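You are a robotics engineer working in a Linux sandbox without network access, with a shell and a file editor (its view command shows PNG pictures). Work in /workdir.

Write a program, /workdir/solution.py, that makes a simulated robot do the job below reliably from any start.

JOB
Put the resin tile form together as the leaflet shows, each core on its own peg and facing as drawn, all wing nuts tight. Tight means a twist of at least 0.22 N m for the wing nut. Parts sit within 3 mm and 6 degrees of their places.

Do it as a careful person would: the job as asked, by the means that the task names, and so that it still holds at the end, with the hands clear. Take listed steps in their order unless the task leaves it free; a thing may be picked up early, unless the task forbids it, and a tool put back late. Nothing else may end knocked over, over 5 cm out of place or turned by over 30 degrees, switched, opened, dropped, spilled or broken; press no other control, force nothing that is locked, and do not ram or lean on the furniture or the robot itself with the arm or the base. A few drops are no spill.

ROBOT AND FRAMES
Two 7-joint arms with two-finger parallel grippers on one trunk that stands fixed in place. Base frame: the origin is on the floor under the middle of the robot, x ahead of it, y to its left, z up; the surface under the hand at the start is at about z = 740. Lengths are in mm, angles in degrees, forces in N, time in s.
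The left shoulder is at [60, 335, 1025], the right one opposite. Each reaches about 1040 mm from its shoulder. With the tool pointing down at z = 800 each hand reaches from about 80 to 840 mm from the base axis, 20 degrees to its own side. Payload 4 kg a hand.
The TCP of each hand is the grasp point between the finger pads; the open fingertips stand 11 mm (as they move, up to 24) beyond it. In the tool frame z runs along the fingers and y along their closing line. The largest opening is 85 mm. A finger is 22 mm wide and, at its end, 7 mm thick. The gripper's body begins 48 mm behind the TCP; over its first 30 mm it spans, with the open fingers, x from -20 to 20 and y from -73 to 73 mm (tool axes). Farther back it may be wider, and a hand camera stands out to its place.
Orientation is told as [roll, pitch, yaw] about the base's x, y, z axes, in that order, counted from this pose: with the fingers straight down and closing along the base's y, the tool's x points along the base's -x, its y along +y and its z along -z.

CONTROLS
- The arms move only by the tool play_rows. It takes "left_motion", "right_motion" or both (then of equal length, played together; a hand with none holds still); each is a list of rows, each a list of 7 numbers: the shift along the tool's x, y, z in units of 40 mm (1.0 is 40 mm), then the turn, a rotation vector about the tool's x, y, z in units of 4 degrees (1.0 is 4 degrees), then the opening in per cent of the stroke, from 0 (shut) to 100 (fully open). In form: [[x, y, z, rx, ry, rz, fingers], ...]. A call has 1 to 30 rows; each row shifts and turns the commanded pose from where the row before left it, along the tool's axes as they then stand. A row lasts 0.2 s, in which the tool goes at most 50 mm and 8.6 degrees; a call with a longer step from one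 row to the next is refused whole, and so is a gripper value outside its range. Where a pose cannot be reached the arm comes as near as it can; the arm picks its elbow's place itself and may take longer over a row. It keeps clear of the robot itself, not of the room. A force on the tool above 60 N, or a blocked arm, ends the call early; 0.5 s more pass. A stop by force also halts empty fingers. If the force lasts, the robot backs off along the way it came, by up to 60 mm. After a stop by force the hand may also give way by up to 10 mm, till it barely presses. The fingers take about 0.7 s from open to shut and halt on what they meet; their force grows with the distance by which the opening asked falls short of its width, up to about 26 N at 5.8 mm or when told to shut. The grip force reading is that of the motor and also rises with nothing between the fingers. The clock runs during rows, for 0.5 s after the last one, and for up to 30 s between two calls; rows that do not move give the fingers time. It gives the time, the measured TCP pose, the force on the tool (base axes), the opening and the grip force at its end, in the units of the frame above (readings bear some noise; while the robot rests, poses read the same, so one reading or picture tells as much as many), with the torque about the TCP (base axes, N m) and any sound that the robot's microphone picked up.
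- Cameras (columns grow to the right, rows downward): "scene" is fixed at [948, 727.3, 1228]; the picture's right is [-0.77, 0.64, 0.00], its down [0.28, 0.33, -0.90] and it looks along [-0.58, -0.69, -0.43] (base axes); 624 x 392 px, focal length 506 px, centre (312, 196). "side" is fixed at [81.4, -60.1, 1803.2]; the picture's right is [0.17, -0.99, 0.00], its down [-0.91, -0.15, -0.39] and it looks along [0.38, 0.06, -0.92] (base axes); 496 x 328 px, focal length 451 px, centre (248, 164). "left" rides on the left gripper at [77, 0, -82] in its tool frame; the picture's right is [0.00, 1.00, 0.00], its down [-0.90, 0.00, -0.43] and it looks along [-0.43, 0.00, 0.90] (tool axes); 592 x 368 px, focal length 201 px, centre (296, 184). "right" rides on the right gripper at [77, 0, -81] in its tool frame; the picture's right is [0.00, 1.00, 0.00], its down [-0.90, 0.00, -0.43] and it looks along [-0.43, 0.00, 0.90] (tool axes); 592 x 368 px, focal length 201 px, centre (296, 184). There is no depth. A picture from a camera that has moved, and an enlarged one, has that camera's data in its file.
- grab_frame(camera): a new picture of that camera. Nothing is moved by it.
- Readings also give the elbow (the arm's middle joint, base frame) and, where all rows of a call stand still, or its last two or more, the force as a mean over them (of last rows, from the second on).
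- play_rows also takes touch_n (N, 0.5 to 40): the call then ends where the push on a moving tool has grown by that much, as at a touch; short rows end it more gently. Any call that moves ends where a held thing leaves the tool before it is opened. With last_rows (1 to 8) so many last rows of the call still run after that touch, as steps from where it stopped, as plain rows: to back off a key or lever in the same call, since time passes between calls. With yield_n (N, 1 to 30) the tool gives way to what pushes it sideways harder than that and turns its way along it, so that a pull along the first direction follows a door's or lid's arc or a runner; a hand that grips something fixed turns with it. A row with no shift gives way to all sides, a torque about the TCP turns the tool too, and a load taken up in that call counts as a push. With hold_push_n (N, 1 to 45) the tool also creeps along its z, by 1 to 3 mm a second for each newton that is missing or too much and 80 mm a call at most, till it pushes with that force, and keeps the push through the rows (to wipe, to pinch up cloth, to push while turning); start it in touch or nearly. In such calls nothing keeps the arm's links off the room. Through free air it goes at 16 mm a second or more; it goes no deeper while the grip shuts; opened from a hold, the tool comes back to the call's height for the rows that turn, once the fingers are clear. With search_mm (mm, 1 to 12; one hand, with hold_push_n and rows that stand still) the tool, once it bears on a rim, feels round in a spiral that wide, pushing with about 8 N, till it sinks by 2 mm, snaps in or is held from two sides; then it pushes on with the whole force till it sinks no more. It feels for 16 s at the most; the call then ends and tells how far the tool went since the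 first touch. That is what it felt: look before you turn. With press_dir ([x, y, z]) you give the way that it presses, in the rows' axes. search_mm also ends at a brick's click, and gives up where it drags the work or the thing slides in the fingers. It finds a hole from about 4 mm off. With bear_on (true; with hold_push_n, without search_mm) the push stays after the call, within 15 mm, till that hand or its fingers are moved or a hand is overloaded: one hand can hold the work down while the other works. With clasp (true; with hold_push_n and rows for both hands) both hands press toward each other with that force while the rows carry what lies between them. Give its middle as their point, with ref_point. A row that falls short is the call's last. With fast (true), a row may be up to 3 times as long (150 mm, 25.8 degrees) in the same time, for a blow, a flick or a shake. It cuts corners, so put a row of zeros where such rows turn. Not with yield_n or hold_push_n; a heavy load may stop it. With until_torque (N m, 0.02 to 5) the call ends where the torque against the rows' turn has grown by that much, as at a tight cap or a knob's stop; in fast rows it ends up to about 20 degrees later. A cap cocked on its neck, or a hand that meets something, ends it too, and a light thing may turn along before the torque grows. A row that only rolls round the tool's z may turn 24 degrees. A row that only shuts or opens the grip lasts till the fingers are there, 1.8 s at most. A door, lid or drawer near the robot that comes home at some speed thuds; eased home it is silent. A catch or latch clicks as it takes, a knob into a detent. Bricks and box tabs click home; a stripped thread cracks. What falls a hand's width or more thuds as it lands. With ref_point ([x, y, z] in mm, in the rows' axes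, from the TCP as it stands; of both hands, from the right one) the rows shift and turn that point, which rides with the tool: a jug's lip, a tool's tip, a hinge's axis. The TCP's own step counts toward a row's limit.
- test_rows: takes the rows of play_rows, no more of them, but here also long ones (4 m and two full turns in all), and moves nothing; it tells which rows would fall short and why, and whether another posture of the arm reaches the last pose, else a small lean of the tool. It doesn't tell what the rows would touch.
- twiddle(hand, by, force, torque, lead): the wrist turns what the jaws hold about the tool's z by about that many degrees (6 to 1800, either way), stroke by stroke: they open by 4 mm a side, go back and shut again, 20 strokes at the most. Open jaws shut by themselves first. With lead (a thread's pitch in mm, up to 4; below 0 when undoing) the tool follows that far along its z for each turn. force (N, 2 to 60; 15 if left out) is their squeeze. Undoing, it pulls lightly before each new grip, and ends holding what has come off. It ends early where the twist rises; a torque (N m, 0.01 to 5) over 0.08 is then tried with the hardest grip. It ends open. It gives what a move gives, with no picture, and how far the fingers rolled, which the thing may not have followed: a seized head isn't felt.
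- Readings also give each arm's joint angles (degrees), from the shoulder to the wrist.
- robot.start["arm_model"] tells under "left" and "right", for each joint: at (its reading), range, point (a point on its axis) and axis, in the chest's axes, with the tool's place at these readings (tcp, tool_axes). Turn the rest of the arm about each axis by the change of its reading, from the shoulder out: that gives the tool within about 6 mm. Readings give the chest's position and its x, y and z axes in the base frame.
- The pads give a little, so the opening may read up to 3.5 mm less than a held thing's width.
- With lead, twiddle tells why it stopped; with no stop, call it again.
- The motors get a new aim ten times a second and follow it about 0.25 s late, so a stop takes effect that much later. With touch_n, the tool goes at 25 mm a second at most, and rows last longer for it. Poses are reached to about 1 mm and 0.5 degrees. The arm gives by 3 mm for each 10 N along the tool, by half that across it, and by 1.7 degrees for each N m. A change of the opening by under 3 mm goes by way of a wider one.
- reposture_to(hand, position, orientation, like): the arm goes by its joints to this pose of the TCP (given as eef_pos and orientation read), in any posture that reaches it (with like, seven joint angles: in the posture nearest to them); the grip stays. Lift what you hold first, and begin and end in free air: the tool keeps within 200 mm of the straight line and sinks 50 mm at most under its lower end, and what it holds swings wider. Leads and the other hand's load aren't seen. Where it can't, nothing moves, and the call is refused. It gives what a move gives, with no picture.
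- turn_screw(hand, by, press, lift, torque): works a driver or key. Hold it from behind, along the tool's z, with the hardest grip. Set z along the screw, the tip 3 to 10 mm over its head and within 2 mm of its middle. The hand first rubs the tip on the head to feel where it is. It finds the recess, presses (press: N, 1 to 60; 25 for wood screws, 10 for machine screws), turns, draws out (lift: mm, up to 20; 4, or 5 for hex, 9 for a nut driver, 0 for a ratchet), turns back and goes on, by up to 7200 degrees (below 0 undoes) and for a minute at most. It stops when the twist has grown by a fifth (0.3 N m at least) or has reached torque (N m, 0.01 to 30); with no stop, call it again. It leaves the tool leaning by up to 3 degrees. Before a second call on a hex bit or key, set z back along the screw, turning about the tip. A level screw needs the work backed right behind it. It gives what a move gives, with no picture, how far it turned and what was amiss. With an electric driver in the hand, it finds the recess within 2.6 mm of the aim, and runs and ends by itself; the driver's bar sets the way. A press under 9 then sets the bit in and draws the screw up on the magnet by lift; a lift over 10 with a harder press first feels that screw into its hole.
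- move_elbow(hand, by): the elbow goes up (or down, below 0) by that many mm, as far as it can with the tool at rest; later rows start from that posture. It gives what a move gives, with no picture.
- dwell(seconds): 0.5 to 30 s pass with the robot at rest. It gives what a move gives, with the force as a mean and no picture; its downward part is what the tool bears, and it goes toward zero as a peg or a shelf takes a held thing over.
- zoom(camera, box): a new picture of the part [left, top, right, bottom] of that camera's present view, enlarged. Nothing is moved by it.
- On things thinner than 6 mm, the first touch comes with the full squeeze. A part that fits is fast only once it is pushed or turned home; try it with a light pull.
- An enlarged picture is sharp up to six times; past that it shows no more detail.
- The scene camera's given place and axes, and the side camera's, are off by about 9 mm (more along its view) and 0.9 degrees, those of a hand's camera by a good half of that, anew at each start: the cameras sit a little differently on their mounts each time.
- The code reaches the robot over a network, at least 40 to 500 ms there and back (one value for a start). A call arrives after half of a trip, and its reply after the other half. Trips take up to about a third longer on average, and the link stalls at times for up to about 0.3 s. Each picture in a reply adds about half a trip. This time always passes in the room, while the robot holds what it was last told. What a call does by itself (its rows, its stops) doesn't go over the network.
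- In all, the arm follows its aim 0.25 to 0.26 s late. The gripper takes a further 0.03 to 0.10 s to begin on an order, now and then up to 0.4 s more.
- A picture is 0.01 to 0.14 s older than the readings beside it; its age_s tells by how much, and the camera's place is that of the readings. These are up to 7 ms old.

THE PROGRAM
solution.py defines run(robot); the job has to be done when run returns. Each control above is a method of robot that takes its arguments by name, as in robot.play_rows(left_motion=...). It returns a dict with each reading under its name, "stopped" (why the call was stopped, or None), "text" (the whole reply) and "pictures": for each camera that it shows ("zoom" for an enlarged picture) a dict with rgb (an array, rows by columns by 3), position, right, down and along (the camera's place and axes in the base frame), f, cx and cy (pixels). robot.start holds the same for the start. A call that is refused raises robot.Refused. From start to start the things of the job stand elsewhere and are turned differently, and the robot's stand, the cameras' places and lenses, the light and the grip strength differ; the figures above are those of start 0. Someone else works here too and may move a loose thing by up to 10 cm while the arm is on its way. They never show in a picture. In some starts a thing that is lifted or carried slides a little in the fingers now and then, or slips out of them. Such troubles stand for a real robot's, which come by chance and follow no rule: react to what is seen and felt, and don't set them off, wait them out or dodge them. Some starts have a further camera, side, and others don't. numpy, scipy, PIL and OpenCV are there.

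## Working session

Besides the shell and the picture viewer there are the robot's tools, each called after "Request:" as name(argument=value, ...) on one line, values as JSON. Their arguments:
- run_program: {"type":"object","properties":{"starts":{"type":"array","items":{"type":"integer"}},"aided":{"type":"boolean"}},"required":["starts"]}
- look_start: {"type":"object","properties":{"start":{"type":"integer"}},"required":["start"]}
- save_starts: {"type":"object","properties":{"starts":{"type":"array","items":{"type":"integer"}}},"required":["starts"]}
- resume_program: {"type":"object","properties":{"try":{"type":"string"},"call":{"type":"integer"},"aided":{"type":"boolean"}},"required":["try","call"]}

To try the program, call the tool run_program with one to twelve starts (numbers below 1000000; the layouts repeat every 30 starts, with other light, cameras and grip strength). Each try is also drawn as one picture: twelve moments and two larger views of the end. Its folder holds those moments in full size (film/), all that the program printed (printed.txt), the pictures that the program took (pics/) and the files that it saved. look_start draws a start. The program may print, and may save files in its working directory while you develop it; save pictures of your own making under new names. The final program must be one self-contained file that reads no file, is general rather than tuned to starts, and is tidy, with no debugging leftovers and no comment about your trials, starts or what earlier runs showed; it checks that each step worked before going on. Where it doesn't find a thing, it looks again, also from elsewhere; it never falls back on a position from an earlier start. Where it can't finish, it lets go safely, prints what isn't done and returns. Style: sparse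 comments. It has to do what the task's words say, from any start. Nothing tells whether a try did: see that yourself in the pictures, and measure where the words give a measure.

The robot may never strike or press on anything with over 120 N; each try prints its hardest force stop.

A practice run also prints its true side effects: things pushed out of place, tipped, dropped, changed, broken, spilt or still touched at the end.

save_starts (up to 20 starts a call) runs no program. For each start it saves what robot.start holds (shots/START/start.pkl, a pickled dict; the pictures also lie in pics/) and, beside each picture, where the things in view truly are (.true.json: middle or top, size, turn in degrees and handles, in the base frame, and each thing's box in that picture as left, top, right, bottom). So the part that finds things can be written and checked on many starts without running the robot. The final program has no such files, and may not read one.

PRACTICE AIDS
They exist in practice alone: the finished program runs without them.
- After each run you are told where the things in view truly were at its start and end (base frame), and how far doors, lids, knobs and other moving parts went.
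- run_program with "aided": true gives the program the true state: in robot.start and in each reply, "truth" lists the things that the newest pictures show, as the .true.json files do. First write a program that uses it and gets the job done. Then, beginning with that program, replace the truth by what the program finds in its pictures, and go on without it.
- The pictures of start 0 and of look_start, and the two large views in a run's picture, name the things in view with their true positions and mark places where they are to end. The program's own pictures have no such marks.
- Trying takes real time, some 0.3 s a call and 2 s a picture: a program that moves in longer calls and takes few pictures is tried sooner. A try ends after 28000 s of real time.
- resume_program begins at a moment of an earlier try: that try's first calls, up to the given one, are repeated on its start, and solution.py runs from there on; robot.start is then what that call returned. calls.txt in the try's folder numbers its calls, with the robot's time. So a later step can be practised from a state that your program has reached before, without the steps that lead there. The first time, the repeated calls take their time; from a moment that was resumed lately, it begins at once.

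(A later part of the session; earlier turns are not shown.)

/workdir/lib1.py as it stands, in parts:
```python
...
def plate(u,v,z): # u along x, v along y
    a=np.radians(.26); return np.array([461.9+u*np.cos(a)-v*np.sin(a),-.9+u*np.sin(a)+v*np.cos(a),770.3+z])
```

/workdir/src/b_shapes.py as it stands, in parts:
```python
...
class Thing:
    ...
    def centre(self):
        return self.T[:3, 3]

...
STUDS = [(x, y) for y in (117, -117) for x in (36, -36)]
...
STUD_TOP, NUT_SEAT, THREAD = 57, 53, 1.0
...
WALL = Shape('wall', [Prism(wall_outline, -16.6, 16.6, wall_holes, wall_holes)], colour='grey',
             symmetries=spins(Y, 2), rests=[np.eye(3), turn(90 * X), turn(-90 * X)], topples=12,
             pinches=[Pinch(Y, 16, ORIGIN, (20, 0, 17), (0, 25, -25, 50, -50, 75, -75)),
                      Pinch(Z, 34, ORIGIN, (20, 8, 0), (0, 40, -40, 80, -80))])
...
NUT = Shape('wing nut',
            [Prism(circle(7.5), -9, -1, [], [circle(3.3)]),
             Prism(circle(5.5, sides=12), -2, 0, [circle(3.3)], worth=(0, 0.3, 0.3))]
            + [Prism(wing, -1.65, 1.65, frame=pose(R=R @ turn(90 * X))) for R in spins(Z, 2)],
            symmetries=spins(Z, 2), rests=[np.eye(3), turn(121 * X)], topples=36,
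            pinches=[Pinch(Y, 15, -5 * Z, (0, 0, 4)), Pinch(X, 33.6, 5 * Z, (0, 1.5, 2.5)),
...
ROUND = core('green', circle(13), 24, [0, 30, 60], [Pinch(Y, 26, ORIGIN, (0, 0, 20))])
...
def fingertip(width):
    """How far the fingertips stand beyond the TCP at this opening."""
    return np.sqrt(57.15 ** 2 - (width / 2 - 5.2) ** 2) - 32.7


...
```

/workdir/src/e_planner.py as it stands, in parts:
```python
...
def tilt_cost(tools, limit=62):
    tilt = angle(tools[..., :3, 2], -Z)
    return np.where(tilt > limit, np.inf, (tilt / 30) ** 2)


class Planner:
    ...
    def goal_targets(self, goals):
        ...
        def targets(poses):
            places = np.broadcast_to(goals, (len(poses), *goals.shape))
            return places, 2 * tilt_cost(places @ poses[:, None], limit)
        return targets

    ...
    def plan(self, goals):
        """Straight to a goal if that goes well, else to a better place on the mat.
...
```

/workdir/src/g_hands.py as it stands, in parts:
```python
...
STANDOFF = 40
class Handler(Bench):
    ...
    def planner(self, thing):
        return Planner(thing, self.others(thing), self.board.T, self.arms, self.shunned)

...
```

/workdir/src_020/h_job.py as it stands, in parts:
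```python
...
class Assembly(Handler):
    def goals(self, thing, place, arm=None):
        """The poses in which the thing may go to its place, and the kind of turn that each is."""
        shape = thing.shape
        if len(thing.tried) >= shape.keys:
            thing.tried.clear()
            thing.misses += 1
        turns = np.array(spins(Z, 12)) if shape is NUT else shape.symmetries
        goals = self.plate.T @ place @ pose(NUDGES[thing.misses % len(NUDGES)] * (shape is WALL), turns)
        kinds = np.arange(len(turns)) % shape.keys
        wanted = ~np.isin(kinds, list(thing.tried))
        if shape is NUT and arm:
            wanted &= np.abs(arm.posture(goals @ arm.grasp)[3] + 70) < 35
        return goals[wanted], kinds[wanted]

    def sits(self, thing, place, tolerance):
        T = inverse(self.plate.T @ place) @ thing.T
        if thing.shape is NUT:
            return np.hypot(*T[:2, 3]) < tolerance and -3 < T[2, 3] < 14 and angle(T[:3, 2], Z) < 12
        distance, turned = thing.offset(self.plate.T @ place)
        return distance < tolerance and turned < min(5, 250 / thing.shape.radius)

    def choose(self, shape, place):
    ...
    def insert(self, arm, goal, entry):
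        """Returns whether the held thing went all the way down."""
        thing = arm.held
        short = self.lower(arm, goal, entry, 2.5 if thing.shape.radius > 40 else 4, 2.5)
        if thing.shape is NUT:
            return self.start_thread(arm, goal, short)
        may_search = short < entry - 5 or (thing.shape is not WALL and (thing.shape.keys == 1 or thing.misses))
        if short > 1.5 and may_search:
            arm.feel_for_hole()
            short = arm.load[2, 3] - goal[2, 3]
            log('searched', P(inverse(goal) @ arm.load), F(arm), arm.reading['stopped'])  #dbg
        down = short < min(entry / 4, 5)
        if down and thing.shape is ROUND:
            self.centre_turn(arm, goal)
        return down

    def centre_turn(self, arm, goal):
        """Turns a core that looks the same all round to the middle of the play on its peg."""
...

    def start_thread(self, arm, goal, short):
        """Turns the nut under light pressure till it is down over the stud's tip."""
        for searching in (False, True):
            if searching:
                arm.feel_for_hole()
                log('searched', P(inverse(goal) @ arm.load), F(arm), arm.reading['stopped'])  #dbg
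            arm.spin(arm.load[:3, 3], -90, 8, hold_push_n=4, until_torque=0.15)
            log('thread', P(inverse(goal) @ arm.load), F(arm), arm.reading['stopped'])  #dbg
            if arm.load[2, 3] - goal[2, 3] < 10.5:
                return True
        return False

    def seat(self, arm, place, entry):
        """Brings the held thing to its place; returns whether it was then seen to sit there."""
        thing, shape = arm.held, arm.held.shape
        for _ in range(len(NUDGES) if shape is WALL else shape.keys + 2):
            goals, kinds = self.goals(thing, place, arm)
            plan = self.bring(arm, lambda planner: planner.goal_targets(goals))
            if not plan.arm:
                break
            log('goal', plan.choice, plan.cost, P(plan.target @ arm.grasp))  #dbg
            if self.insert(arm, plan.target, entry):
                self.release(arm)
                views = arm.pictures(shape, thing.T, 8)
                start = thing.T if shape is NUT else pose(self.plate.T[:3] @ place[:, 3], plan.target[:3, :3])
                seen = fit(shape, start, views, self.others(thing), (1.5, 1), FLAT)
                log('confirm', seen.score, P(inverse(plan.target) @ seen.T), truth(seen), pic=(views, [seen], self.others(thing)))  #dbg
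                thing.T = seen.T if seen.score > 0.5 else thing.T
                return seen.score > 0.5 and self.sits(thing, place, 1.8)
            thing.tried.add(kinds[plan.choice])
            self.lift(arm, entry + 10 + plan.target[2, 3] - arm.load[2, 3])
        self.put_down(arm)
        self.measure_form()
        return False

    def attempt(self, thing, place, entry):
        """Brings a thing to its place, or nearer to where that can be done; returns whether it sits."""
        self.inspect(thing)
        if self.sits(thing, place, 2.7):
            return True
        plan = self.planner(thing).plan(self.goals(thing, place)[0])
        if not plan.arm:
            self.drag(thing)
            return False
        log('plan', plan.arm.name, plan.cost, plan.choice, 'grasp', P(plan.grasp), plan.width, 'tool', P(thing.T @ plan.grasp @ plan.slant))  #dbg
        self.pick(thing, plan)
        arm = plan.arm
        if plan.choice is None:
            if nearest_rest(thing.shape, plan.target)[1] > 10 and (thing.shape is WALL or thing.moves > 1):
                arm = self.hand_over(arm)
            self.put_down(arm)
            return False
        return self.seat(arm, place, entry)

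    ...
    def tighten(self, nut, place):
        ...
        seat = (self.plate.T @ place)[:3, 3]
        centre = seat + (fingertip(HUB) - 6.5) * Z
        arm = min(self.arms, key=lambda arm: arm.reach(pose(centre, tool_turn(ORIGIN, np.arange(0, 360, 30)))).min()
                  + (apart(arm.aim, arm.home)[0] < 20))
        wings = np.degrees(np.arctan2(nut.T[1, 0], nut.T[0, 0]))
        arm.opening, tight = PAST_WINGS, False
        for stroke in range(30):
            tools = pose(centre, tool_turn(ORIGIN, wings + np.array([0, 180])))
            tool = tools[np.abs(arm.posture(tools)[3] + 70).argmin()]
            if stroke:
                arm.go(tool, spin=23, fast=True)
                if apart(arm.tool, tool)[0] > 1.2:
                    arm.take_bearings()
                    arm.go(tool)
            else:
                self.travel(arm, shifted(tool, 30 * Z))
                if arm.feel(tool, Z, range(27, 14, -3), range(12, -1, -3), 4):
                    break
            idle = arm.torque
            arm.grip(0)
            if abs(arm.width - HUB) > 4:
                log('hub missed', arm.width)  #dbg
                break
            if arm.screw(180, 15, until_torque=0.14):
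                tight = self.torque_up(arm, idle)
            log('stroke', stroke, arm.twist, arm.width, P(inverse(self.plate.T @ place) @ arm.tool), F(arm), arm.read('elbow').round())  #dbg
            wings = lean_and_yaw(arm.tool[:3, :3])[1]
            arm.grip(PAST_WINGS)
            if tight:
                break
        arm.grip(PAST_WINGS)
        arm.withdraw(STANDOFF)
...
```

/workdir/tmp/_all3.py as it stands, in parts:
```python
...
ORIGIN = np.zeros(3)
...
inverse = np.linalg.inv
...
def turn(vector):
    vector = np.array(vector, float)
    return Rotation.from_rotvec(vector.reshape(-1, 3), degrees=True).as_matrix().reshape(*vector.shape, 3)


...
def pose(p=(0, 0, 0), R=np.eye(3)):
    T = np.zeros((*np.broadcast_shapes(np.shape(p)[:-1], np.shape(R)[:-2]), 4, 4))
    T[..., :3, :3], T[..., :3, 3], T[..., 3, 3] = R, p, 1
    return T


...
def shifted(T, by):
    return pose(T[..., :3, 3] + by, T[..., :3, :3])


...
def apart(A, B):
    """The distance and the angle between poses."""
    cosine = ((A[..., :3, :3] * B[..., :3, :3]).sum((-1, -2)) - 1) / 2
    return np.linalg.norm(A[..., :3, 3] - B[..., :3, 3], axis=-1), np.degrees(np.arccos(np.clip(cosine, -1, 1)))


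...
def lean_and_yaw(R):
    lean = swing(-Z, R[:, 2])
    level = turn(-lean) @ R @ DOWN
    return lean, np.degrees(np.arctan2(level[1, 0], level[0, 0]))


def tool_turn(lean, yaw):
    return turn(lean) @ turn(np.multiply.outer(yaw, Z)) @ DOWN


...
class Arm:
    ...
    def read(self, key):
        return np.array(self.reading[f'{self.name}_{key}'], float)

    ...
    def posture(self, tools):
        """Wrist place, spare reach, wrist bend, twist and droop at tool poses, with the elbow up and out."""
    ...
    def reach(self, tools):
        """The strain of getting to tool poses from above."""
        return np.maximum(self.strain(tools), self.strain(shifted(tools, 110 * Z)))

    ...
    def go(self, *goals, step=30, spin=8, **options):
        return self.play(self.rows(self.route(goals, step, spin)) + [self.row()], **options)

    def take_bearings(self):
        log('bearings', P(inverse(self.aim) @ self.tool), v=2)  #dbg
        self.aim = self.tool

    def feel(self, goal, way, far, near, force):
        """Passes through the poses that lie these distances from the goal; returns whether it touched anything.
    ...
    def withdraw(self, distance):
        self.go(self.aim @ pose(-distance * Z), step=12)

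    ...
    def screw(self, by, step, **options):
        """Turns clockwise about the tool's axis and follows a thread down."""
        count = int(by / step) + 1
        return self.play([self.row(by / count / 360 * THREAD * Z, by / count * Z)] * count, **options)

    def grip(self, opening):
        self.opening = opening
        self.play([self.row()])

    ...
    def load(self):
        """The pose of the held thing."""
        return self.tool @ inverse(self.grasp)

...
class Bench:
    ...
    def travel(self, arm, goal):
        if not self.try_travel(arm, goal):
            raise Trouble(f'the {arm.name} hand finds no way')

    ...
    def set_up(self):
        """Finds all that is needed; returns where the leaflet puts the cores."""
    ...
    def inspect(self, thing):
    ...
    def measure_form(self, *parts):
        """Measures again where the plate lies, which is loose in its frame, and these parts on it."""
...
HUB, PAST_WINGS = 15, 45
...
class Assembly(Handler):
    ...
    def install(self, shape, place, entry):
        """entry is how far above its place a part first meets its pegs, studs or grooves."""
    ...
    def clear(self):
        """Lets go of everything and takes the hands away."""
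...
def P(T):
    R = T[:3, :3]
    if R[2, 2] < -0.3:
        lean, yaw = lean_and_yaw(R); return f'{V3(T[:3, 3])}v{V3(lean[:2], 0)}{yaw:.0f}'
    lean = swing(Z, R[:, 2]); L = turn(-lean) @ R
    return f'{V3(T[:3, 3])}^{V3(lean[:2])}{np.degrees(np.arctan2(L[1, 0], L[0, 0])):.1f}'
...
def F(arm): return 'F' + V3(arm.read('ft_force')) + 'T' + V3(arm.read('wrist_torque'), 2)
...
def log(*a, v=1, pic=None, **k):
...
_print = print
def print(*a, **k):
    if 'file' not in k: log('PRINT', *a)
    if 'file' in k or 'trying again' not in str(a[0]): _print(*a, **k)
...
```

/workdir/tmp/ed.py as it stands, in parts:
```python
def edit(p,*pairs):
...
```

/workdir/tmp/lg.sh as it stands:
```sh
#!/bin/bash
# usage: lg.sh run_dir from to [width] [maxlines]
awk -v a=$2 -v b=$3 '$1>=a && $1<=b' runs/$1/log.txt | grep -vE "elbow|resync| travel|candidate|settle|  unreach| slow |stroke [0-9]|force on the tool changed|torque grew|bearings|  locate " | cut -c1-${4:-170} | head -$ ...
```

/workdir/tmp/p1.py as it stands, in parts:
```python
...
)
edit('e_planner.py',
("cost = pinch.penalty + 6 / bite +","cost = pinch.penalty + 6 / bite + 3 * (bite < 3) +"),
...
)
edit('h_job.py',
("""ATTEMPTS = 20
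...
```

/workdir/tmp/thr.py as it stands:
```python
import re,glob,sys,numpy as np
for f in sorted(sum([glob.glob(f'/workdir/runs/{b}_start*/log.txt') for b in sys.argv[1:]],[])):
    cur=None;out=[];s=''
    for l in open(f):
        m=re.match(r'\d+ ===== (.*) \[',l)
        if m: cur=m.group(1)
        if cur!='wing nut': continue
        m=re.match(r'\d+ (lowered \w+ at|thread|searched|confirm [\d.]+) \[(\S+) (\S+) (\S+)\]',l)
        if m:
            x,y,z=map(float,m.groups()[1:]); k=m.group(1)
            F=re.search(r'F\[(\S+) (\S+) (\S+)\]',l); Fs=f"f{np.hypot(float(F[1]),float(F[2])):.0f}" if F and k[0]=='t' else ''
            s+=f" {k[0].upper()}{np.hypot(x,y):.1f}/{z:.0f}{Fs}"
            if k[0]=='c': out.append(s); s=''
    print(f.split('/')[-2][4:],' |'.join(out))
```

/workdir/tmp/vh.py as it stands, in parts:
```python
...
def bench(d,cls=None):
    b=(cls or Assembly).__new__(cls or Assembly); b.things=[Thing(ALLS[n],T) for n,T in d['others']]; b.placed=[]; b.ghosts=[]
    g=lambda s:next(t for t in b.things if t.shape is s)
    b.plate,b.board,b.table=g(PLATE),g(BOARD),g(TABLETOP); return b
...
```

```bash
cd /workdir; python tmp/thr.py 020 | cut -c1-200 | head -60; cat tmp/x_hard.py; cat tmp/dbg5.py; cat tmp/vh.py
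```

```text
start90  L0.3/13 T0.6/6f1 C0.5/6 | L0.6/-1 L0.9/13 T2.4/13f0 S1.8/5 T0.5/4f3 C0.9/4 | L0.9/13 T1.9/6f3 C0.8/6 | L1.0/0 L0.4/-1 L1.4/-0 L0.7/14 T1.3/14f1 S0.1/6 T1.4/5f2 C0.7/5
start91  L1.2/-0 L0.7/14 T0.4/13f1 S2.0/6 T0.9/5f2 C0.8/5 | L0.2/-0 L1.0/12 T0.6/12f1 S2.5/4 T1.8/4f2 C1.4/4 | L0.9/6 T1.1/5f6 C0.3/5 | L0.8/13 T1.1/6f2 C0.8/6
start92  L0.8/0 L0.4/0 L1.0/5 T0.6/5f1 C0.1/5 | L1.0/13 T0.9/9f2 C1.3/9 | L1.2/13 T0.8/13f2 S1.3/5 T1.1/5f2 C0.8/5 | L0.3/12 T4.8/5f5 C4.8/5 | L1.0/-3 L0.8/21 T1.5/21f1 S6.0/8 T8.9/8f1 C9.1/8
start93  L0.4/13 T0.2/6f3 C0.8/6 | L1.3/14 T1.0/6f3 C1.6/6 | L0.8/7 L1.1/-0 L1.2/13 T0.4/6f4 C1.4/6
start94  L0.9/13 T0.8/6f4 C0.9/6 | L0.7/13 T1.3/6f4 C0.3/6 | L0.8/6 T0.9/5f3 C0.9/5 | L0.2/7 T1.3/6f3 C0.4/6
start95  L0.6/-0 L2.0/5 T1.2/4f2 C1.1/4 | L1.3/6 T1.5/6f4 C0.4/6 | L0.8/13 T0.7/6f1 C1.2/6 | L1.4/2 L0.9/-1 L0.8/14 T0.9/6f2 C0.6/6
start96  L0.6/12 T0.2/6f3 C1.9/6 | L0.2/6 T0.8/5f3 C0.8/5 | L0.7/14 T0.3/14f2 S2.3/6 T1.7/5f3 C1.7/5 | L0.5/6 T0.9/5f3 C0.7/5
start97  L0.3/6 T0.9/6f2 C0.8/6 | L0.4/6 T0.6/5f0 C1.1/5 | L0.7/-0 L0.6/6 T0.4/6f2 C1.0/6 | L0.9/6 T0.5/6f3 C0.7/6
start98  L1.1/7 T1.7/6f1 C1.0/6 | L1.0/6 T1.3/6f2 C0.1/6 | L0.3/-1 L0.6/0 L1.3/6 T1.4/5f3 C0.3/5 | L0.4/14 T1.7/6f3 C0.8/6
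start99  L1.0/6 T0.7/6f1 C0.8/6 | L0.3/-1 L0.6/12 T0.4/6f1 C1.6/6 | L0.7/6 T0.9/5f2 C0.4/5 | L0.7/6 T0.3/6f2 C0.9/6

def MAIN(robot):
    A = Assembly(robot)
    cores = A.set_up()
    def tilt(t): return angle(t.shape.symmetries[:, 2], t.T[2, :3]).min()
    hard = [t for t in A.things if t.shape in PARTS and t.shape is not NUT and tilt(t) > (20 if t.shape is BAR else 30)]
    for t in hard:
        A.shunned.clear()
        for attempt in range(6):
            log('===== right', t.shape.name, attempt)
            try:
                A.recover(); A.inspect(t)
                if tilt(t) < 4: log('RIGHTED', t.shape.name); break
                plan = A.planner(t).plan(pose([5000, 0, 0])[None])
                if not plan.arm: A.drag(t); continue
                log('plan', plan.arm.name, plan.cost, 'grasp', P(plan.grasp), plan.width, 'tool', P(t.T @ plan.grasp @ plan.slant), P(plan.slant))
                A.pick(t, plan); arm = plan.arm
                if nearest_rest(t.shape, plan.target)[1] > 10 and (t.shape is WALL or t.moves > 1): arm = A.hand_over(arm)
                A.put_down(arm)
            except Trouble as e:
                log('TROUBLE', e)
                if t not in A.things: break
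    for t in A.loose(NUT):
        if tilt(t) > 15: t.moves, t.score = 0.01, 0.9
    count = max(1, sum(tilt(t) > 15 for t in A.loose(NUT)))
    try:
        for x, y in (STUDS[::-1] if len(hard) % 2 else STUDS)[:count]:
            A.install(NUT, pose([x, y, NUT_SEAT]), 13)
    except Trouble as e: print('Stopped', e)
    A.clear()
exec(open('/workdir/tmp/vh.py').read())
b=bench(dict(others=pickle.load(open('/workdir/tmp/b5.pkl','rb'))))
robot=types.SimpleNamespace(start=pickle.load(open('/workdir/shots/5/start.pkl','rb')))
b.arms=[Arm(robot,'left'),Arm(robot,'right')]; b.shunned=[]
for a in b.arms: a.limit=a.side*b.board.centre[1]+650
d=pickle.load(open('/workdir/runs/018_start5/d025.pkl','rb'))
t=b.loose(LINER)[0]; a=b.arms[1]; a.held=t; a.span=54; a.grasp=inverse(d['things'][0][1])@d['views'][0]['tool']
_print(P(a.grasp)); pl=b.planner(t); s,c=pl.spots
_print(np.round(c,1)); _print([P(inverse(b.board.T)@x) for x,k in zip(s,c) if np.isfinite(k)])
p=pl.onward(a,pl.rest_targets()); _print(p.cost)
places,extra=pl.rest_targets()(a.grasp[None]); m=np.isfinite(extra[0]); tools=places[0][m]@a.grasp
_print(m.sum(),np.isfinite(a.reach(tools)).sum(),np.isfinite(pl.snugness(tools,54)).sum())
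"""offline vision harness on saved debug pickles"""
import sys,os,pickle,types,time,glob
os.chdir('/tmp')
src=''.join(open(f).read() for f in sorted(glob.glob('/workdir/src/[a-z]_*.py')))
open('/workdir/tmp/_all3.py','w').write(src)
exec(compile(src,'/workdir/tmp/_all3.py','exec'))
ALLS={s.name:s for s in [*PARTS,PLATE,BOARD,LEAFLET,TABLETOP]}
def unpack(d):
    out=[]
    for v in d['views']:
        arm=types.SimpleNamespace(mount=v['mount'],mount_error=v['error'],width=2*(v['w']-14.3),name=v['arm'])
        C=v['tool']@v['mount']
        out.append(View(dict(rgb=cv2.imdecode(v['jpg'],1),f=v['f'],cx=v['middle'][0]+.5,cy=v['middle'][1]+.5,position=C[:3,3],right=C[:3,0],down=C[:3,1],along=C[:3,2]),arm))
    return out
def bench(d,cls=None):
    b=(cls or Assembly).__new__(cls or Assembly); b.things=[Thing(ALLS[n],T) for n,T in d['others']]; b.placed=[]; b.ghosts=[]
    g=lambda s:next(t for t in b.things if t.shape is s)
    b.plate,b.board,b.table=g(PLATE),g(BOARD),g(TABLETOP); return b
def off(t,truth):
    ts=[x for x in truth if NAMES.get(x['name']) is t.shape]
    return min([np.linalg.norm(x['centre']-t.centre) for x in ts],default=999)
def show(views,things,others=(),out='/workdir/tmp/v.jpg',sc=.7,cols=2):
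    ims=[cv2.resize(overlay(v,things,others),None,fx=sc,fy=sc) for v in views]
    while len(ims)%cols: ims.append(ims[0]*0)
    cv2.imwrite(out,np.vstack([np.hstack(ims[i:i+cols]) for i in range(0,len(ims),cols)])[...,::-1])
```

```bash
cd /workdir; cat > tmp/e21.py <<'EOF'
import sys; sys.path.insert(0,'/workdir/tmp')
from ed import edit
edit('h_job.py',
("def goals(self, thing, place, arm=None):","def goals(self, thing, place):"),
("""        if shape is NUT and arm:
            wanted &= np.abs(arm.posture(goals @ arm.grasp)[3] + 70) < 35
""",""),
("self.goals(thing, place, arm)","self.goals(thing, place)"),
("""        if thing.shape is NUT:
            return self.start_thread(arm, goal, short)
        may_search = short < entry - 5 or (thing.shape is not WALL and (thing.shape.keys == 1 or thing.misses))
        if short > 1.5 and may_search:
""","""        doubtful, enough = (9.5, 10.5) if thing.shape is NUT else (1.5, min(entry / 4, 5))
        may_search = short < entry - 5 or (thing.shape is not WALL and (thing.shape.keys == 1 or thing.misses))
        if short > doubtful and may_search:
"""),
("""        down = short < min(entry / 4, 5)
        if down and thing.shape is ROUND:
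            self.centre_turn(arm, goal)
        return down
""","""        if short < enough and thing.shape is ROUND:
            self.centre_turn(arm, goal)
        return short < enough
"""),
('"""Returns whether the held thing went all the way down."""','"""Returns whether the held thing went all the way down; a nut goes as far as the thread."""'),
(("    def start_thread(self","    def seat(self"),""),
("np.abs(arm.posture(tools)[3] + 70).argmin()","np.abs(arm.posture(tools)[3] + 20).argmin()"),
("if arm.screw(180, 15, until_torque=0.14):","if arm.screw(np.clip(120 - arm.twist, 30, 200), 15, until_torque=0.14):"),
)
EOF
python tmp/e21.py; cat tmp/ed.py; sed -n 38,80p src/h_job.py
```

```text
def edit(p,*pairs):
    p='/workdir/src/'+p; s=open(p).read()
    for a,b in pairs:
        if isinstance(a,tuple):
            i=s.index(a[0]); j=s.index(a[1],i) if a[1] else len(s); s=s[:i]+b+s[j:]
        else:
            assert s.count(a)==1,(p,a,s.count(a)); s=s.replace(a,b)
    open(p,'w').write(s)
        def rank(thing):
            x, y, z = apply(inverse(self.plate.T), thing.centre)
            return (thing.score < SURE, not (abs(x) < 70 and abs(y) < 150 and z > 0), thing.moves == 0,
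                    np.hypot(x - place[0, 3], y - place[1, 3]))
        return min(self.loose(shape), key=rank)

    def insert(self, arm, goal, entry):
        """Returns whether the held thing went all the way down; a nut goes as far as the thread."""
        thing = arm.held
        short = self.lower(arm, goal, entry, 2.5 if thing.shape.radius > 40 else 4, 2.5)
        doubtful, enough = (9.5, 10.5) if thing.shape is NUT else (1.5, min(entry / 4, 5))
        may_search = short < entry - 5 or (thing.shape is not WALL and (thing.shape.keys == 1 or thing.misses))
        if short > doubtful and may_search:
            arm.feel_for_hole()
            short = arm.load[2, 3] - goal[2, 3]
            log('searched', P(inverse(goal) @ arm.load), F(arm), arm.reading['stopped'])  #dbg
        if short < enough and thing.shape is ROUND:
            self.centre_turn(arm, goal)
        return short < enough

    def centre_turn(self, arm, goal):
        """Turns a core that looks the same all round to the middle of the play on its peg."""
        start, ends = arm.tool, []
        for sense in (1, -1):
            arm.spin(goal[:3, 3], 22 * sense, 1.5, until_torque=0.06)
            ends.append(turn_vector(arm.tool[:3, :3] @ start[:3, :3].T)[2])
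        log('play', ends)  #dbg
        arm.spin(goal[:3, 3], (ends[0] - ends[1]) / 2, 3)

    def seat(self, arm, place, entry):
        """Brings the held thing to its place; returns whether it was then seen to sit there."""
        thing, shape = arm.held, arm.held.shape
        for _ in range(len(NUDGES) if shape is WALL else shape.keys + 2):
            goals, kinds = self.goals(thing, place)
            plan = self.bring(arm, lambda planner: planner.goal_targets(goals))
            if not plan.arm:
                break
            log('goal', plan.choice, plan.cost, P(plan.target @ arm.grasp))  #dbg
            if self.insert(arm, plan.target, entry):
                self.release(arm)
                views = arm.pictures(shape, thing.T, 8)
                start = thing.T if shape is NUT else pose(self.plate.T[:3] @ place[:, 3], plan.target[:3, :3])
                seen = fit(shape, start, views, self.others(thing), (1.5, 1), FLAT)
```

```bash
cd /workdir; ls runs | tail -25; ls runs/020_start93 | grep -v '^d[0-9]' | head; tmp/lg.sh 020_start93 0 9999 200 2000 | grep -n -E 'wing nut|plan|gripped' | tail -60 | cut -c1-200
```

```text
016_start7
016_start9
017_start5
018_start10
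018_start16
018_start18
018_start19
018_start20
018_start23
018_start24
018_start25
018_start26
018_start5
019_start16
019_start6
020_start90
020_start91
020_start92
020_start93
020_start94
020_start95
020_start96
020_start97
020_start98
020_start99
calls.txt
film
film.png
log.txt
pics
printed.txt
scan003.pkl
solution.py
259:1752 located wing nut [372.5 -331.2 748.6]^[0.0 0.0]65.9 0.81 moved (0.84 0.60) true[-0.5 0.2 0.4]y66t0 #99
260:1752 plan right 10.04 1 grasp [0.0 -4.0 28.3]v[-0 -0]90 33.60 tool [375.0 -335.4 776.7]v[7 -3]156
262:1766 gripped 9.70 33.60 [-2.0 1.2 -1.3]^[0.2 0.0]0.0 F[-4.4 -1.0 5.8]T[-0.02 0.04 -0.07]
263:1770 PRINT wing nut: the fingers did not close on it; trying again
264:1770 ===== wing nut [-36.00 -117.00 53.00] 1
265:1777 located wing nut [374.3 -324.6 748.6]^[0.0 0.0]67.9 0.83 moved (6.74 1.93) true[-0.3 0.6 0.4]y68t0 #101
266:1777 plan right 9.90 1 grasp [0.0 -4.0 27.3]v[-0 -0]90 33.60 tool [377.0 -328.6 775.7]v[7 -3]158
268:1792 gripped 10.00 33.60 [-4.0 0.7 -2.5]^[0.0 -0.6]0.3 F[-5.8 -1.9 6.7]T[-0.01 0.05 -0.06]
269:1795 PRINT wing nut: the fingers did not close on it; trying again
270:1795 ===== wing nut [-36.00 -117.00 53.00] 2
271:1802 located wing nut [372.8 -317.5 748.6]^[0.0 0.0]70.0 0.82 moved (7.19 2.06) true[-0.8 0.5 0.4]y70t0 #103
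272:1802 plan right 12.77 1 grasp [-0.0 -4.0 27.3]v[0 -0]90 33.60 tool [375.6 -321.5 775.7]v[8 -3]160
274:1816 gripped 9.90 33.60 [-2.7 0.8 -2.3]^[0.2 0.1]0.4 F[-4.4 -1.8 9.7]T[0.00 -0.03 -0.05]
275:1819 PRINT wing nut: the fingers did not close on it; trying again
276:1819 ===== wing nut [-36.00 -117.00 53.00] 3
277:1828 located wing nut [372.7 -311.7 748.6]^[0.0 -0.0]69.5 0.87 moved (5.84 0.44) true[-0.7 -0.3 0.4]y69t0 #105
278:1828 plan right 15.80 1 grasp [-0.0 -4.0 27.3]v[0 -0]90 33.60 tool [375.5 -315.7 775.7]v[7 -3]159
280:1844 gripped 10.10 33.60 [-1.7 1.3 -2.8]^[-0.2 0.1]0.3 F[-5.2 -3.3 10.4]T[-0.15 0.05 -0.07]
281:1848 PRINT wing nut: the fingers did not close on it; trying again
282:1848 ===== wing nut [-36.00 -117.00 53.00] 4
283:1856 located wing nut [373.2 -308.7 748.6]^[0.0 0.0]68.4 0.88 moved (3.05 1.08) true[-0.2 0.7 0.4]y68t0 #107
284:1856 plan right 22.22 1 grasp [-0.0 -4.0 28.3]v[0 -0]90 33.60 tool [375.9 -312.8 776.7]v[7 -3]158
286:1873 gripped 9.30 33.60 [-0.1 1.4 -3.6]^[-0.3 -0.2]0.2 F[-2.7 -3.3 8.0]T[-0.14 0.02 -0.07]
287:1876 PRINT wing nut: the fingers did not close on it; trying again
288:1876 ===== wing nut [-36.00 -117.00 53.00] 5
289:1882 located wing nut [374.6 -302.7 748.6]^[-0.0 -0.0]70.3 0.83 moved (6.09 1.89) true[-0.6 -0.3 0.4]y70t0 #109
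290:1882 plan right 20.47 None grasp [0.0 4.0 28.5]v[10 -0]90 33.60 tool [369.8 -304.0 777.0]v[11 7]160
292:1897 gripped 9.50 33.60 [1.1 0.7 -0.5]^[0.1 0.1]0.2 F[0.2 -0.8 0.1]T[-0.03 -0.01 0.01]
293:1900 PRINT wing nut: the fingers did not close on it; trying again
294:1900 ===== wing nut [-36.00 -117.00 53.00] 6
295:1908 located wing nut [373.2 -293.7 748.6]^[0.0 0.0]68.3 0.87 moved (9.08 2.05) true[-0.2 -0.3 0.4]y68t0 #111
296:1908 plan right 20.55 None grasp [0.0 4.0 28.5]v[10 -0]90 33.60 tool [368.4 -294.8 777.0]v[11 6]158
298:1926 gripped 11.20 33.60 [-0.3 0.4 -0.2]^[-0.0 0.1]-0.1 F[-0.7 -1.6 2.7]T[-0.04 -0.01 -0.02]
299:1929 PRINT wing nut: the fingers did not close on it; trying again
300:1929 ===== wing nut [-36.00 -117.00 53.00] 7
301:1937 located wing nut [373.6 -290.4 748.6]^[-0.0 0.0]66.2 0.88 moved (3.24 2.11) true[-0.6 0.4 0.4]y66t0 #113
302:1937 plan right 20.60 None grasp [0.0 4.0 28.5]v[10 -0]90 33.60 tool [368.8 -291.3 777.0]v[11 6]156
304:1954 gripped 10.10 33.60 [-0.3 -0.2 0.6]^[0.3 0.2]-0.2 F[1.3 0.1 1.0]T[-0.02 -0.01 0.02]
305:1957 PRINT wing nut: the fingers did not close on it; trying again
306:1957 ===== wing nut [-36.00 -117.00 53.00] 8
307:1966 located wing nut [373.7 -280.1 748.6]^[0.0 0.0]77.4 0.84 moved (10.32 10.96) true[-0.7 0.1 0.4]y77t0 #115
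308:1966 plan left 10.10 None grasp [0.0 11.5 24.9]v[-40 -0]-90 33.60 tool [362.5 -277.5 773.6]v[-9 -39]-13
310:1986 gripped 9.50 33.60 [-0.7 -0.6 -3.6]^[-0.4 -0.3]0.0 F[-0.6 -0.4 3.0]T[0.01 0.00 0.03]
311:1989 PRINT wing nut: the fingers did not close on it; trying again
312:1989 ===== wing nut [-36.00 -117.00 53.00] 9
313:1995 located wing nut [374.8 -271.6 748.6]^[-0.0 0.0]70.6 0.83 moved (8.37 6.79) true[-0.8 -0.4 0.4]y71t0 #117
314:1995 plan right 14.55 None grasp [0.0 4.0 28.5]v[10 -0]90 33.60 tool [370.1 -272.9 777.0]v[11 7]160
316:2017 gripped 11.30 33.60 [-1.7 0.8 -0.6]^[-0.1 -0.0]-0.3 F[0.3 0.3 2.8]T[0.04 -0.02 -0.03]
317:2020 PRINT wing nut: the fingers did not close on it; trying again
318:2020 ===== wing nut [-36.00 -117.00 53.00] 10
319:2028 located wing nut [370.3 -267.6 748.6]^[0.0 0.0]61.4 0.87 moved (6.00 9.36) true[-0.3 0.6 0.4]y61t0 #119
320:2028 plan left 7.36 None grasp [0.0 10.6 23.3]v[-30 -0]90 33.60 tool [359.8 -265.0 771.8]v[-7 -30]154
322:2049 gripped 33.90 33.60 [0.8 0.3 0.4]^[-0.0 0.2]-0.2 F[-0.2 -0.2 -0.1]T[0.01 0.02 0.01]
326:2068 ===== wing nut [-36.00 -117.00 53.00] 11
327:2074 located wing nut [455.9 -217.9 763.6]^[0.0 0.0]57.5 0.80 moved (2.17 2.58) true[-0.9 -0.1 0.4]y58t0 #122
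328:2074 plan left 2.23 0 grasp [-0.0 -0.0 18.8]v[0 -0]90 33.60 tool [455.9 -217.9 782.4]v[0 0]148
330:2085 gripped 33.50 33.60 [1.8 0.3 0.9]^[-0.2 0.2]0.3 F[0.8 0.1 0.1]T[0.00 -0.04 0.00]
336:2251 located wing nut [525.9 -116.7 822.6]^[0.0 -0.0]3.7 0.68 moved (0.61 25.84) true[-0.9 -0.3 0.4]y4t0 #126
337:2260 located wing nut [525.8 -116.7 821.8]^[-0.1 0.1]3.6 0.68 moved (0.79 0.15) true[-0.8 -0.3 1.2]y4t0 #127
339:2266 PRINT The form is put together and the wing nuts are tight.
```

```bash
cd /workdir; cat > tmp/dbg6.py <<'EOF'
exec(open('/workdir/tmp/vh.py').read())
for run,lay,n in (('020_start93',3,99),('020_start93',3,113),('020_start97',7,None)):
    if n is None:
        L=open(f'/workdir/runs/{run}/log.txt').read().splitlines()
        k=[i for i,l in enumerate(L) if 'did not close' in l][0]
        n=int([l for l in L[:k] if 'located wing' in l][-1].split('#')[-1])
    d=pickle.load(open(f'/workdir/runs/{run}/d{n:03d}.pkl','rb'))
    b=bench(d)
    robot=types.SimpleNamespace(start=pickle.load(open(f'/workdir/shots/{lay}/start.pkl','rb')))
    b.arms=[Arm(robot,'left'),Arm(robot,'right')]; b.shunned=[]
    for a in b.arms: a.limit=a.side*b.board.centre[1]+650
    t=Thing(NUT,d['things'][0][1]); b.things.append(t)
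    _print(run,P(inverse(b.board.T)@t.T))
    for k in range(3):
        t0=time.time(); p=b.planner(t).plan(b.goals(t,pose([-36,-117,53]))[0])
        _print(' ',p.arm.name,round(p.cost,2),p.choice,P(p.grasp),p.width,P(t.T@p.grasp@p.slant),P(p.slant),round(time.time()-t0,1))
        b.shunned.append(t.T@p.grasp@p.slant)
EOF
python tmp/dbg6.py
```

```text
020_start93 [-190.0 -331.3 -20.7]^[0.0 -0.0]65.9
  right 6.79 0 [-17.0 0.0 25.8]v[0 0]180 3.3 [365.6 -346.7 774.5]v[0 0]-114 [0.0 0.0 0.0]^[0.0 0.0]0.0 3.1
  right 9.79 0 [-17.0 0.0 25.8]v[0 0]180 3.3 [365.6 -346.7 774.5]v[0 0]-114 [0.0 0.0 0.0]^[0.0 0.0]0.0 3.2
  right 12.79 0 [-17.0 0.0 25.8]v[0 0]180 3.3 [365.6 -346.7 774.5]v[0 0]-114 [0.0 0.0 0.0]^[0.0 0.0]0.0 3.3
020_start93 [-189.0 -290.5 -20.7]^[0.0 -0.0]66.2
  right 7.16 0 [-21.0 0.0 25.8]v[0 0]180 3.3 [365.1 -309.6 774.5]v[-0 0]-114 [0.0 0.0 0.0]^[0.0 0.0]0.0 0.7
  right 10.16 0 [-21.0 0.0 25.8]v[0 0]180 3.3 [365.1 -309.6 774.5]v[-0 0]-114 [0.0 0.0 0.0]^[0.0 0.0]0.0 3.3
  right 13.16 0 [-21.0 0.0 25.8]v[0 0]180 3.3 [365.1 -309.6 774.5]v[-0 0]-114 [0.0 0.0 0.0]^[0.0 0.0]0.0 3.3
020_start97 [-189.6 -244.7 -20.7]^[0.0 -0.0]-66.5
  left 6.42 0 [-17.0 0.0 25.8]v[0 0]180 3.3 [315.6 -228.8 775.2]v[-0 0]114 [0.0 0.0 0.0]^[0.0 0.0]0.0 0.8
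  right 8.23 0 [-17.0 0.0 25.8]v[0 0]-0 3.3 [315.6 -228.8 775.2]v[-0 0]-66 [0.0 0.0 0.0]^[0.0 0.0]0.0 3.4
  left 9.42 0 [-17.0 0.0 25.8]v[0 0]180 3.3 [315.6 -228.8 775.2]v[-0 0]114 [0.0 0.0 0.0]^[0.0 0.0]0.0 3.3
```

```bash
cd /workdir; cat > tmp/e22.py <<'EOF'
import sys; sys.path.insert(0,'/workdir/tmp')
from ed import edit
edit('e_planner.py',
("""            return places, 2 * tilt_cost(places @ poses[:, None], limit)
""","""            by_one_wing = (self.shape is NUT) & (np.abs(poses[:, None, 0, 3]) > 13)
            return places, 2 * tilt_cost(places @ poses[:, None], limit) + 30 * by_one_wing
"""))
EOF
python tmp/e22.py; python tmp/dbg6.py
cat > tmp/x_thr.py <<'EOF'

def MAIN(robot):
    A = Assembly(robot)
    cores = A.set_up()
    def short_tighten(nut, place):
        self = A
        k = len(A.placed)
        seat = (self.plate.T @ place)[:3, 3]
        z0 = nut.centre[2] - seat[2]
        centre = seat + (fingertip(HUB) - 6.5) * Z
        arm = min(self.arms, key=lambda arm: arm.reach(pose(centre, tool_turn(ORIGIN, np.arange(0, 360, 30)))).min() + (apart(arm.aim, arm.home)[0] < 20))
        wings = np.degrees(np.arctan2(nut.T[1, 0], nut.T[0, 0]))
        arm.opening = PAST_WINGS
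        turned = 0
        for stroke in range(6):
            tools = pose(centre, tool_turn(ORIGIN, wings + np.array([0, 180])))
            tool = tools[np.abs(arm.posture(tools)[3] + 20).argmin()]
            if stroke:
                arm.go(tool, spin=23, fast=True)
                if apart(arm.tool, tool)[0] > 1.2:
                    arm.take_bearings()
                    arm.go(tool)
            else:
                self.travel(arm, shifted(tool, 30 * Z))
                if arm.feel(tool, Z, range(27, 14, -3), range(12, -1, -3), 4):
                    log('touched'); break
            arm.grip(0)
            f0 = F(arm)
            by = np.clip(120 - arm.twist, 30, 200); turned += by
            st = arm.screw(by, 15, until_torque=0.14)
            log('stroke', stroke, by, st, arm.twist, arm.width, P(inverse(self.plate.T @ place) @ arm.tool), f0, F(arm))
            wings = lean_and_yaw(arm.tool[:3, :3])[1]
            arm.grip(PAST_WINGS)
        arm.withdraw(STANDOFF)
        nut.T = pose(seat + 3 * Z, turn(wings * Z))
        self.inspect(nut)
        log('RESULT', z0, 'turned', turned / 360, 'now', P(inverse(self.plate.T @ place) @ nut.T))
        return True
    A.tighten = short_tighten
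    try:
        for x, y in STUDS:
            A.install(NUT, pose([x, y, NUT_SEAT]), 13)
    except Trouble as e: print('Stopped', e)
    A.measure_form()
    A.clear()
EOF
python build.py debug tmp/x_thr.py
```

```text
020_start93 [-190.0 -331.3 -20.7]^[0.0 -0.0]65.9
  right 8.04 None [-13.1 0.0 26.7]v[0 10]180 3.3 [367.2 -343.1 775.3]v[-9 4]-114 [0.0 0.0 0.0]^[0.0 0.0]0.0 4.8
  left 9.61 None [-8.5 0.0 27.7]v[0 30]-0 3.3 [369.0 -339.0 776.4]v[-27 12]66 [0.0 0.0 0.0]^[0.0 0.0]0.0 2.2
  right 11.04 None [-13.1 0.0 26.7]v[0 10]180 3.3 [367.2 -343.1 775.3]v[-9 4]-114 [0.0 0.0 0.0]^[0.0 0.0]0.0 2.3
020_start93 [-189.0 -290.5 -20.7]^[0.0 -0.0]66.2
  right 8.39 None [-17.0 0.0 27.4]v[0 10]180 3.3 [366.7 -306.0 776.0]v[-9 4]-114 [0.0 0.0 0.0]^[0.0 0.0]0.0 2.2
  left 9.21 None [-13.3 0.0 26.6]v[0 20]-0 3.3 [368.2 -302.6 775.2]v[-18 8]66 [0.0 0.0 0.0]^[0.0 0.0]0.0 2.2
  right 11.33 None [-5.4 0.0 25.5]v[0 40]180 3.3 [371.4 -295.4 774.1]v[-37 16]-114 [0.0 0.0 0.0]^[0.0 0.0]0.0 2.3
020_start97 [-189.6 -244.7 -20.7]^[0.0 -0.0]-66.5
  left 8.03 None [-17.0 0.0 25.8]v[0 0]180 3.3 [315.6 -228.8 775.2]v[-0 0]114 [0.0 0.0 0.0]^[0.0 0.0]0.0 2.4
  right 9.0 None [-21.3 0.0 26.7]v[-0 -20]-0 3.3 [313.9 -224.9 776.0]v[-18 -8]-66 [0.0 0.0 0.0]^[0.0 0.0]0.0 3.2
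  right 10.89 None [-8.5 0.0 27.7]v[0 30]180 3.3 [319.0 -236.6 777.1]v[28 12]114 [0.0 0.0 0.0]^[0.0 0.0]0.0 3.6
2162 lines
```

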